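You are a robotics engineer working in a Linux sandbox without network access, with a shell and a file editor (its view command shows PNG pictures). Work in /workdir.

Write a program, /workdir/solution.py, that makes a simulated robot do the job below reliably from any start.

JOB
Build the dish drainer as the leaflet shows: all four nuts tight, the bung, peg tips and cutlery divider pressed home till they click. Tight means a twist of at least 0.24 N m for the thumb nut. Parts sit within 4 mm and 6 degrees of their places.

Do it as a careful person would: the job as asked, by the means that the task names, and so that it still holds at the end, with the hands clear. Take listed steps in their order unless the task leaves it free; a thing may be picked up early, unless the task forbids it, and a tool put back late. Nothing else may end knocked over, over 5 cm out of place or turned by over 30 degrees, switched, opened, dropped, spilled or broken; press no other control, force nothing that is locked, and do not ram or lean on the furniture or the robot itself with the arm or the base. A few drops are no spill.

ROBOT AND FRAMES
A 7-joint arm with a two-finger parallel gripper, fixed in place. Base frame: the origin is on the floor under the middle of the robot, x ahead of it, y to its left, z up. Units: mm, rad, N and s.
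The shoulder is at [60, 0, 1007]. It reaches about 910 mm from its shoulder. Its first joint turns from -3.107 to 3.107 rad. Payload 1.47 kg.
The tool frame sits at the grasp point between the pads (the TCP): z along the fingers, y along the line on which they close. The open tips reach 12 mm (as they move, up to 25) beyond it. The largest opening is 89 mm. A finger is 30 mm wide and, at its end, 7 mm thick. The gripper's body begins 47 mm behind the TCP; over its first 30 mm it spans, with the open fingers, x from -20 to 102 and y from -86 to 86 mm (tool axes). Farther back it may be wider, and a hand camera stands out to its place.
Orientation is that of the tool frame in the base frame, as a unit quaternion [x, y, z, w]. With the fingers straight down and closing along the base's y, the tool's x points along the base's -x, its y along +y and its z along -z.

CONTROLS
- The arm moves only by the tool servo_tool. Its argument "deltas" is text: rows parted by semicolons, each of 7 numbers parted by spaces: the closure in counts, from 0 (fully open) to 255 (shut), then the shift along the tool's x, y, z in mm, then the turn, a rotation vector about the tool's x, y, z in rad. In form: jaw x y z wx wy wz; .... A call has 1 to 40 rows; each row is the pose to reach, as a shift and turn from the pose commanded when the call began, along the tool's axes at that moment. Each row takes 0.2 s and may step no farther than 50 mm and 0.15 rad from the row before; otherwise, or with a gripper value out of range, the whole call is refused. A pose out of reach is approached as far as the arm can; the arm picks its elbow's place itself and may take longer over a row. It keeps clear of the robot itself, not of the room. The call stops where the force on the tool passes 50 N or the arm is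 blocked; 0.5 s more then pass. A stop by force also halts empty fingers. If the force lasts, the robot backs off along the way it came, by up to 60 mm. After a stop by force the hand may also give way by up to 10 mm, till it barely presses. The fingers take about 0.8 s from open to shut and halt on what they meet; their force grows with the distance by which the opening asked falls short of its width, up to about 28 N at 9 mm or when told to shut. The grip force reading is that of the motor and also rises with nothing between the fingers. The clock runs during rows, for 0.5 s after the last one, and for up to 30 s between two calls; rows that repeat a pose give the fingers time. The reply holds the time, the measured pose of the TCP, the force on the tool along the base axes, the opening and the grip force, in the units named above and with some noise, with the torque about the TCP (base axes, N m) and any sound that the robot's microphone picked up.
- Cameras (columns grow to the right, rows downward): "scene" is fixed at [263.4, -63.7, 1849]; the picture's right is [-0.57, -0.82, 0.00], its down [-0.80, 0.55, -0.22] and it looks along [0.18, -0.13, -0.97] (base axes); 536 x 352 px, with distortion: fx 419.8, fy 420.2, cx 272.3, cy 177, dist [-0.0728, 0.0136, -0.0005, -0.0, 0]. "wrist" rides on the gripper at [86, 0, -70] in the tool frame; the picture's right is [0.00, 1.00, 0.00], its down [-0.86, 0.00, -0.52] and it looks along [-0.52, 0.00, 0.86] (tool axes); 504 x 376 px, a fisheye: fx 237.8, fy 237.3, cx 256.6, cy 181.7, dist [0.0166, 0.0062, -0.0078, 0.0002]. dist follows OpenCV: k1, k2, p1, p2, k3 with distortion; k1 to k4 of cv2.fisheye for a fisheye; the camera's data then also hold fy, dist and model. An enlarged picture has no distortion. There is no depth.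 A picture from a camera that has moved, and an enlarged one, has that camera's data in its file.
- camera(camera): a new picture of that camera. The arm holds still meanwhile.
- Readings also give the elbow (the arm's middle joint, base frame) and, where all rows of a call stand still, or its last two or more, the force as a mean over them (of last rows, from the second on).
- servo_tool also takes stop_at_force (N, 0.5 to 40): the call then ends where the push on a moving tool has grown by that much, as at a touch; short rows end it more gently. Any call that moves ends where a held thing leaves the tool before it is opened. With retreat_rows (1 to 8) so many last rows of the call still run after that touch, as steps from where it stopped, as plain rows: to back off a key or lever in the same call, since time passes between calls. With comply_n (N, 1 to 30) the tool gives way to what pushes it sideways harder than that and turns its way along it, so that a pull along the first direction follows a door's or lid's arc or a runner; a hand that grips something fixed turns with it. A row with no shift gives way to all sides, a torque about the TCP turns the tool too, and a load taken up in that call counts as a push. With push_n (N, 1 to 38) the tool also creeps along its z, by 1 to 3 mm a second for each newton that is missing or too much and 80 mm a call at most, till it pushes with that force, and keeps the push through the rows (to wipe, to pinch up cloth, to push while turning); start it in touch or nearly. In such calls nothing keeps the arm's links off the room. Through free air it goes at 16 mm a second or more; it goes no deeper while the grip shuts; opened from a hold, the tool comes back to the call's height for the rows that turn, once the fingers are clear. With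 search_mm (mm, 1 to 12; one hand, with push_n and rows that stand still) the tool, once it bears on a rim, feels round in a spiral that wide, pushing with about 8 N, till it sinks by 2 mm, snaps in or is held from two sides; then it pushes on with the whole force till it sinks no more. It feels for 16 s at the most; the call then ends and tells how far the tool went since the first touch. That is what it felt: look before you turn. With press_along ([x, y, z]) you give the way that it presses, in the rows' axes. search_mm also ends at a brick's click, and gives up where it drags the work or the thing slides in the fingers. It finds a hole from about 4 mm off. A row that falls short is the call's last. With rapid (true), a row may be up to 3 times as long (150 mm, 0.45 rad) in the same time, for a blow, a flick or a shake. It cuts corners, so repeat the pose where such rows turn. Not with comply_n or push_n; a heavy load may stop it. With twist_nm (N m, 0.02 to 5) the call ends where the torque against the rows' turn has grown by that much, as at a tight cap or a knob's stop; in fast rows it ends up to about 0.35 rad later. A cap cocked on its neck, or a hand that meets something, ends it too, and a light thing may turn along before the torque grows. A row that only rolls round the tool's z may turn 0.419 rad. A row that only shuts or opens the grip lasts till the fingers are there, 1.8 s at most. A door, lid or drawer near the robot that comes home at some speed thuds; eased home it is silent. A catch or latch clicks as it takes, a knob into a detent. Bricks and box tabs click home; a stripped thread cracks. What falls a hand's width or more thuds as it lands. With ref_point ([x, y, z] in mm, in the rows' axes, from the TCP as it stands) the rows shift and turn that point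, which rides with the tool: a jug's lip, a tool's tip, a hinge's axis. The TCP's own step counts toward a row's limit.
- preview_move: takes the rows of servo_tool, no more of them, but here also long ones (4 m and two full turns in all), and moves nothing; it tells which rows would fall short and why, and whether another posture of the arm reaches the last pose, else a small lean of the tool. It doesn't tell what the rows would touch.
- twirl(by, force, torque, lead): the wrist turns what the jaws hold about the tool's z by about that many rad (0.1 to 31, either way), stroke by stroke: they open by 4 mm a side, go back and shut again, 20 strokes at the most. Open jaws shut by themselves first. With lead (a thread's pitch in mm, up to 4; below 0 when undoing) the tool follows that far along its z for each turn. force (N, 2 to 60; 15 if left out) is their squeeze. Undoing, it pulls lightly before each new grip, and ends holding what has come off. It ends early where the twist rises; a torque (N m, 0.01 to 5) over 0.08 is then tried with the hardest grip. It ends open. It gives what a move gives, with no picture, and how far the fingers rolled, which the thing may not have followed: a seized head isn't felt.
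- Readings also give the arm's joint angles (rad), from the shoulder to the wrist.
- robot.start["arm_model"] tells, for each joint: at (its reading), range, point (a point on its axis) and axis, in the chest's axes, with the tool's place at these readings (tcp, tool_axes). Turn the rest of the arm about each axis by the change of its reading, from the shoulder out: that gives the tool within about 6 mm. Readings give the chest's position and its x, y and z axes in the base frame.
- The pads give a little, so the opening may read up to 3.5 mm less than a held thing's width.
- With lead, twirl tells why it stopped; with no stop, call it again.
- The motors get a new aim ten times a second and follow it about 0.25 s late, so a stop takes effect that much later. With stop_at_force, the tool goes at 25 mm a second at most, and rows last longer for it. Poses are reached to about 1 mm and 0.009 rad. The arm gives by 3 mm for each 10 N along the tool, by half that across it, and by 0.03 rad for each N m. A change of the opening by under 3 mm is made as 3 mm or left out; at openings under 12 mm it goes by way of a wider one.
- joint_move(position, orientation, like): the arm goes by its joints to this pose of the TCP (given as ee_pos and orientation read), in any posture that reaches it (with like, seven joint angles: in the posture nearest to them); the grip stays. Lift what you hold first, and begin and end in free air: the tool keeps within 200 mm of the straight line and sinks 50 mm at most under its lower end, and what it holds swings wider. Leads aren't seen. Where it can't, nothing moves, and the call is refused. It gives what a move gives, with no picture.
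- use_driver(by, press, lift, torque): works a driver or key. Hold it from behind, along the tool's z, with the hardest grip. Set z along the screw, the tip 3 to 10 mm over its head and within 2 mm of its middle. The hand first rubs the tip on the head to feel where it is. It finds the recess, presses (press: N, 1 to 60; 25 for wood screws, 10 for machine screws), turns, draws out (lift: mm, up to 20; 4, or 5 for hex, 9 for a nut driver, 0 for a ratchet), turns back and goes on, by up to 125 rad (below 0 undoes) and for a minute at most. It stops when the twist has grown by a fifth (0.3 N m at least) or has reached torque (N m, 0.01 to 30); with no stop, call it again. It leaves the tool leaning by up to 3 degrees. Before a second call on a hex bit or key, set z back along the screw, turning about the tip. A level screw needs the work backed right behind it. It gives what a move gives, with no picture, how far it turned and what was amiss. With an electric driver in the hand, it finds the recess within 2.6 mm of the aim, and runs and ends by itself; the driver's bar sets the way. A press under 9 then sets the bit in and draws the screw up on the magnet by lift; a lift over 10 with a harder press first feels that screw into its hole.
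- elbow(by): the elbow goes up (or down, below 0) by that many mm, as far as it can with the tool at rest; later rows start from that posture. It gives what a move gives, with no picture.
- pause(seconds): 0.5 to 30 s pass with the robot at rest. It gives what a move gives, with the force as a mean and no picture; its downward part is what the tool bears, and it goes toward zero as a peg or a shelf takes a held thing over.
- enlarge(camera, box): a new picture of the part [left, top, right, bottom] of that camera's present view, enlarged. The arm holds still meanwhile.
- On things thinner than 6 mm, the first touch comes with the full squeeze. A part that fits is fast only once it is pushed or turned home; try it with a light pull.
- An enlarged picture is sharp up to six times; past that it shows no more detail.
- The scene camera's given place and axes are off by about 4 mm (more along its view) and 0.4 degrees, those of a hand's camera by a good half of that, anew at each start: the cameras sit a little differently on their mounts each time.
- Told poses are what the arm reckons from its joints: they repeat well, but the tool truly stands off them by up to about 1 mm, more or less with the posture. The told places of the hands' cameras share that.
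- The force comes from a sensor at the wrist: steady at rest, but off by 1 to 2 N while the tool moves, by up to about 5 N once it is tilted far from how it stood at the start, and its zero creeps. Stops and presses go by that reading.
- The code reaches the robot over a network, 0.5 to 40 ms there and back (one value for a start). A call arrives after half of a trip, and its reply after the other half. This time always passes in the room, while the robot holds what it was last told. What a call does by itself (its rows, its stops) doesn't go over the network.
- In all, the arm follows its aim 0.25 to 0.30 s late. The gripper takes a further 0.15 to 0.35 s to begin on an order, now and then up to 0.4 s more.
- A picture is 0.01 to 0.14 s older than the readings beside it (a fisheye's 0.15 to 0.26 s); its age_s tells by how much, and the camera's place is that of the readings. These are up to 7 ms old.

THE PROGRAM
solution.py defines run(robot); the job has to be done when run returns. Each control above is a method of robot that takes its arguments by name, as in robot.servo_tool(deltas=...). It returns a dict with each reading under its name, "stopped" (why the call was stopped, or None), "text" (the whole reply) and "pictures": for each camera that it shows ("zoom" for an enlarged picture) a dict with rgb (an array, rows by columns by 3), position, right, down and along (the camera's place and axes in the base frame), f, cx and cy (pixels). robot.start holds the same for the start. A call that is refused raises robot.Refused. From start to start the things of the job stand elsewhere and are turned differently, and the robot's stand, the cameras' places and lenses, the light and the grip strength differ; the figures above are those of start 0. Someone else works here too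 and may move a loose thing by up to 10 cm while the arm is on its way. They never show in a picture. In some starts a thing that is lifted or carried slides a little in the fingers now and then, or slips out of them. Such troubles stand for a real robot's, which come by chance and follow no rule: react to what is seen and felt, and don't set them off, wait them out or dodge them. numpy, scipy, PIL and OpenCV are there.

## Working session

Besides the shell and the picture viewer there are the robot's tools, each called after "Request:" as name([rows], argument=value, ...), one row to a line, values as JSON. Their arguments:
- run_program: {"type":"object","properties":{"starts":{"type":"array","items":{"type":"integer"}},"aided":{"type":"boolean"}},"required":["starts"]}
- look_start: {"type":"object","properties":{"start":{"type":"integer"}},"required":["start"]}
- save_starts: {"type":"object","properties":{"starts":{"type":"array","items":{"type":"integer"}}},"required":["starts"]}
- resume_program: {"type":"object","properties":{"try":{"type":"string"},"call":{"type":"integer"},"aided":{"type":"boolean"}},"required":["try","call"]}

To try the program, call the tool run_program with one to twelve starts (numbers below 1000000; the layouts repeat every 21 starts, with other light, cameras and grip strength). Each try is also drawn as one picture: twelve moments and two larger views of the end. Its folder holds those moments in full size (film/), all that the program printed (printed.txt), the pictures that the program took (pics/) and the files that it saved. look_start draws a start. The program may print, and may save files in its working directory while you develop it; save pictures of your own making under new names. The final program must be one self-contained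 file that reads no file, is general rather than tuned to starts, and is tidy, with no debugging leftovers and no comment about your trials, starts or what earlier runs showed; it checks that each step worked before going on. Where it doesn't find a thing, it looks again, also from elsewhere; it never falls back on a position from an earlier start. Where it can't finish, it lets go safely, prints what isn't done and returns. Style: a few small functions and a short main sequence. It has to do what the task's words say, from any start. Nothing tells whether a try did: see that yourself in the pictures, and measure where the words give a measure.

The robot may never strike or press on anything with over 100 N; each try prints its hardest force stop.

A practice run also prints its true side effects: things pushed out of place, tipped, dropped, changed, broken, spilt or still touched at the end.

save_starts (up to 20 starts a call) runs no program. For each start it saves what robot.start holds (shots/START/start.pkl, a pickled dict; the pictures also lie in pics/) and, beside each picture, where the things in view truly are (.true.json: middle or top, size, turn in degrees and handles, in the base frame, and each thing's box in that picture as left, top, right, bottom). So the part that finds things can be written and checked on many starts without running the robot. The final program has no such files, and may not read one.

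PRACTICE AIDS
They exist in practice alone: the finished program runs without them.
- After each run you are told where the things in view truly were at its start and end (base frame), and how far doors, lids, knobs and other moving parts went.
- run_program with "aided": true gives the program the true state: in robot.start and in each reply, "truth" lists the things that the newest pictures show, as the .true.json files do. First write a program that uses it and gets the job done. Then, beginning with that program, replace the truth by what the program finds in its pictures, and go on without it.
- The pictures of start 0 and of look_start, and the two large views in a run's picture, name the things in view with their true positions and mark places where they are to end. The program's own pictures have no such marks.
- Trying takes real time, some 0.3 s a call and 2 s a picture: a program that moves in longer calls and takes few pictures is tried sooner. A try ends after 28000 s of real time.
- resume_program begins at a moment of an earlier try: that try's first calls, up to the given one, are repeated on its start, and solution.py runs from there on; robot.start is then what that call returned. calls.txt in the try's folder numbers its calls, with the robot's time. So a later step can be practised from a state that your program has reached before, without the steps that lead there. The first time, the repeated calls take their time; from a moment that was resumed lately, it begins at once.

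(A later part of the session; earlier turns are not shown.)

View /workdir/dev/hidden_nuts.png

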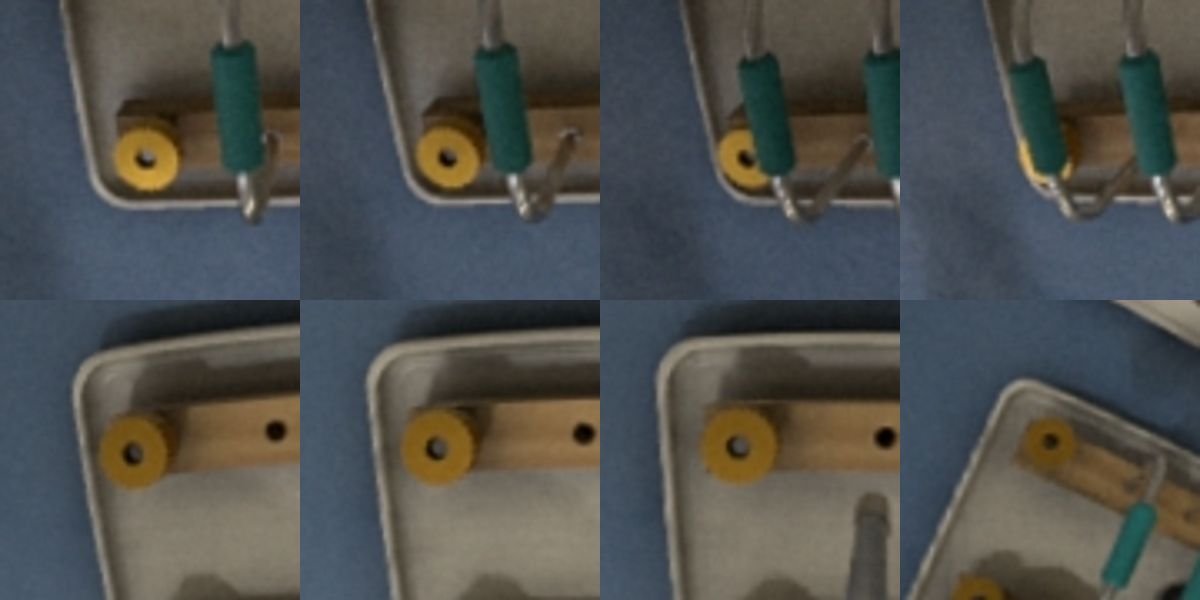

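```bash
cd /workdir && grep -n -i "twist_nm\|TIGHT\|twirl" solution.py | head -20; ls src; grep -n "def tighten" -A48 solution.py; grep -n "^def run" -B2 -A45 solution.py
```

```text
950:    cramped: bool = False  # it has to be taken out of a tight spot and put down again
1474:def tight_grasps(part):
1557:                      for drawback, grasp in (tight_grasps if part.cramped else grasps)(part)), key=first)
1722:TIGHT, TIGHT_ENOUGH = 0.33, 0.28  # N m
1862:        if most > TIGHT or (k > 7 and most < 0.1):
1867:def tighten(bench, part, seat):
1868:    """Spins a nut down its stud, stroke by stroke, and turns it until the twist shows it tight; False if not."""
1884:            snug = not arm.roll(min(high - low, FREE_RUN - spun), lead=LEAD, twist_nm=0.2)
1886:            snug = not arm.roll(min(high - low, 2.0), 0.05, LEAD * (spun < 22), twist_nm=0.13)
1889:        if twist > TIGHT_ENOUGH or not gripped:
1891:    return twist > TIGHT_ENOUGH
1914:    """Sees to it that a part which has been let go in its seat is down, and tight or clicked where it must be."""
1916:    tight = kind is not NUT or tighten(bench, part, seat)
1925:        if down and tight and (kind not in CLICKING or "snap" in arm.sounds[heard:]):
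1928:            tight = tighten(bench, part, seat)
a_geom.py
b_view.py
c_kit.py
d_spot.py
e_arm.py
f_bench.py
g_pick.py
h_place.py
1867:def tighten(bench, part, seat):
1868-    """Spins a nut down its stud, stroke by stroke, and turns it until the twist shows it tight; False if not."""
1869-    arm, spun, snug, twist = bench.arm, 0.0, False, 0.0
1870-    arm.move(shift(*seat[:3, 3]) @ shift(z=NUT.tips + 4 + tips_beyond(NUT.width)) @ downward(heading(arm.aim)))
1871-    low, high = free_sweep(bench, part, arm.aim)
1872-    for _ in range(30):
1873-        back = low - to_polar(arm.aim)[3]
1874-        arm.roll(max(back, -1.0) if snug else back)
1875-        if snug:
1876-            arm.rest()
1877-        zero, before = arm.now["torque"][2], to_polar(arm.aim)[3]
1878-        arm.grip(0)
1879-        gripped = arm.width > NUT.width - 5
1880-        if gripped and snug:
1881-            twist = final_twist(arm, zero)
1882-            snug = twist > 0.1
1883-        elif gripped and spun < FREE_RUN - 0.05:
1884-            snug = not arm.roll(min(high - low, FREE_RUN - spun), lead=LEAD, twist_nm=0.2)
1885-        elif gripped:
1886-            snug = not arm.roll(min(high - low, 2.0), 0.05, LEAD * (spun < 22), twist_nm=0.13)
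1887-        spun += to_polar(arm.tool)[3] - before
1888-        arm.grip(NUT.width + 11)
1889-        if twist > TIGHT_ENOUGH or not gripped:
1890-            break
1891-    return twist > TIGHT_ENOUGH
1892-
1893-
1894-def inspect(bench, part):
1895-    """The pose of a part in its seat, as seen from here or else from higher up; None if it is not there."""
1896-    kind, arm, seat = part.kind, bench.arm, bench.base.pose @ part.pose
1897-    sway = 0.04 if kind in (HOOP, PEG) else 0.015
1898-    spread = (0.4, 0.4, 6, sway, sway, 0.02 * bool(kind.period))
1899-    guesses = [seat @ turn(x=angle) for angle in ((-0.05, 0, 0.05) if kind is HOOP else (0,))]
1900-    for reach in (8, 30):
1901-        view = arm.look() if kind is RAIL else arm.zoom(apply(seat, kind.shape.cloud), 2 + reach)
1902-        score, pose = fit([view.behind(bench.covers(part))], kind.shape, seat, spread, reach, guesses=guesses,
1903-                          plane=np.array([UP, arm.tool[:3, 1]]))
1904-        if score > 0.5:
1905-            return pose
1906-        bench.travel(within_reach(shift(z=50) @ arm.aim, 635))
1907-        if not sight_fixture(bench, bench.base, arm.look()):
1908-            refind(bench, bench.base)
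1909-        seat = bench.base.pose @ part.pose
1910-    return None
1911-
1912-
1913-def secure(bench, part, heard):
1914-    """Sees to it that a part which has been let go in its seat is down, and tight or clicked where it must be."""
1915-    kind, arm, seat = part.kind, bench.arm, bench.base.pose @ part.pose
2011-
2012-
2013:def run(robot):
2014-    bench, done = Bench(robot), 0
2015-    try:
2016-        prepare(bench)
2017-        for step in PLAN:
2018-            build(bench, step)
2019-            done += 1
2020-    except Trouble as trouble:
2021-        print(f"stopped: {trouble}; not done:", ", ".join(step.kind.name for step in PLAN[done:]))
2022-    withdraw(bench)
```

```bash
cd /workdir && for d in runs/062_start*; do cmp -s solution.py $d/solution.py && v=same || v=DIFF; echo "$d [$v]: $(tr '\n' ';' < $d/printed.txt)"; done; grep -c "not done" runs/062_start*/printed.txt | grep -v ':0' ; python3 -m py_compile solution.py && echo compiles; grep -nE "open\(|pickle|truth|np\.load|imread" solution.py
```

```text
runs/062_start176 [same]: trying again: the nut slipped out of the fingers;trying again: the nut is not as it was;trying again: the hoop did not go in;
runs/062_start177 [same]: trying again: the rail is not as it was;
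runs/062_start178 [same]: trying again: the hoop has moved in the fingers;
runs/062_start179 [same]: 
runs/062_start180 [same]: 
runs/062_start181 [same]: trying again: the rail slipped out of the fingers;trying again: the cup has moved in the fingers;
runs/062_start182 [same]: trying again: the nut is not as it was;
runs/062_start183 [same]: 
runs/062_start184 [same]: 
runs/062_start185 [same]: trying again: the fingers missed the tip;
runs/062_start186 [same]: trying again: the nut did not go in;
runs/062_start187 [same]: trying again: the rail did not go in;
compiles
```

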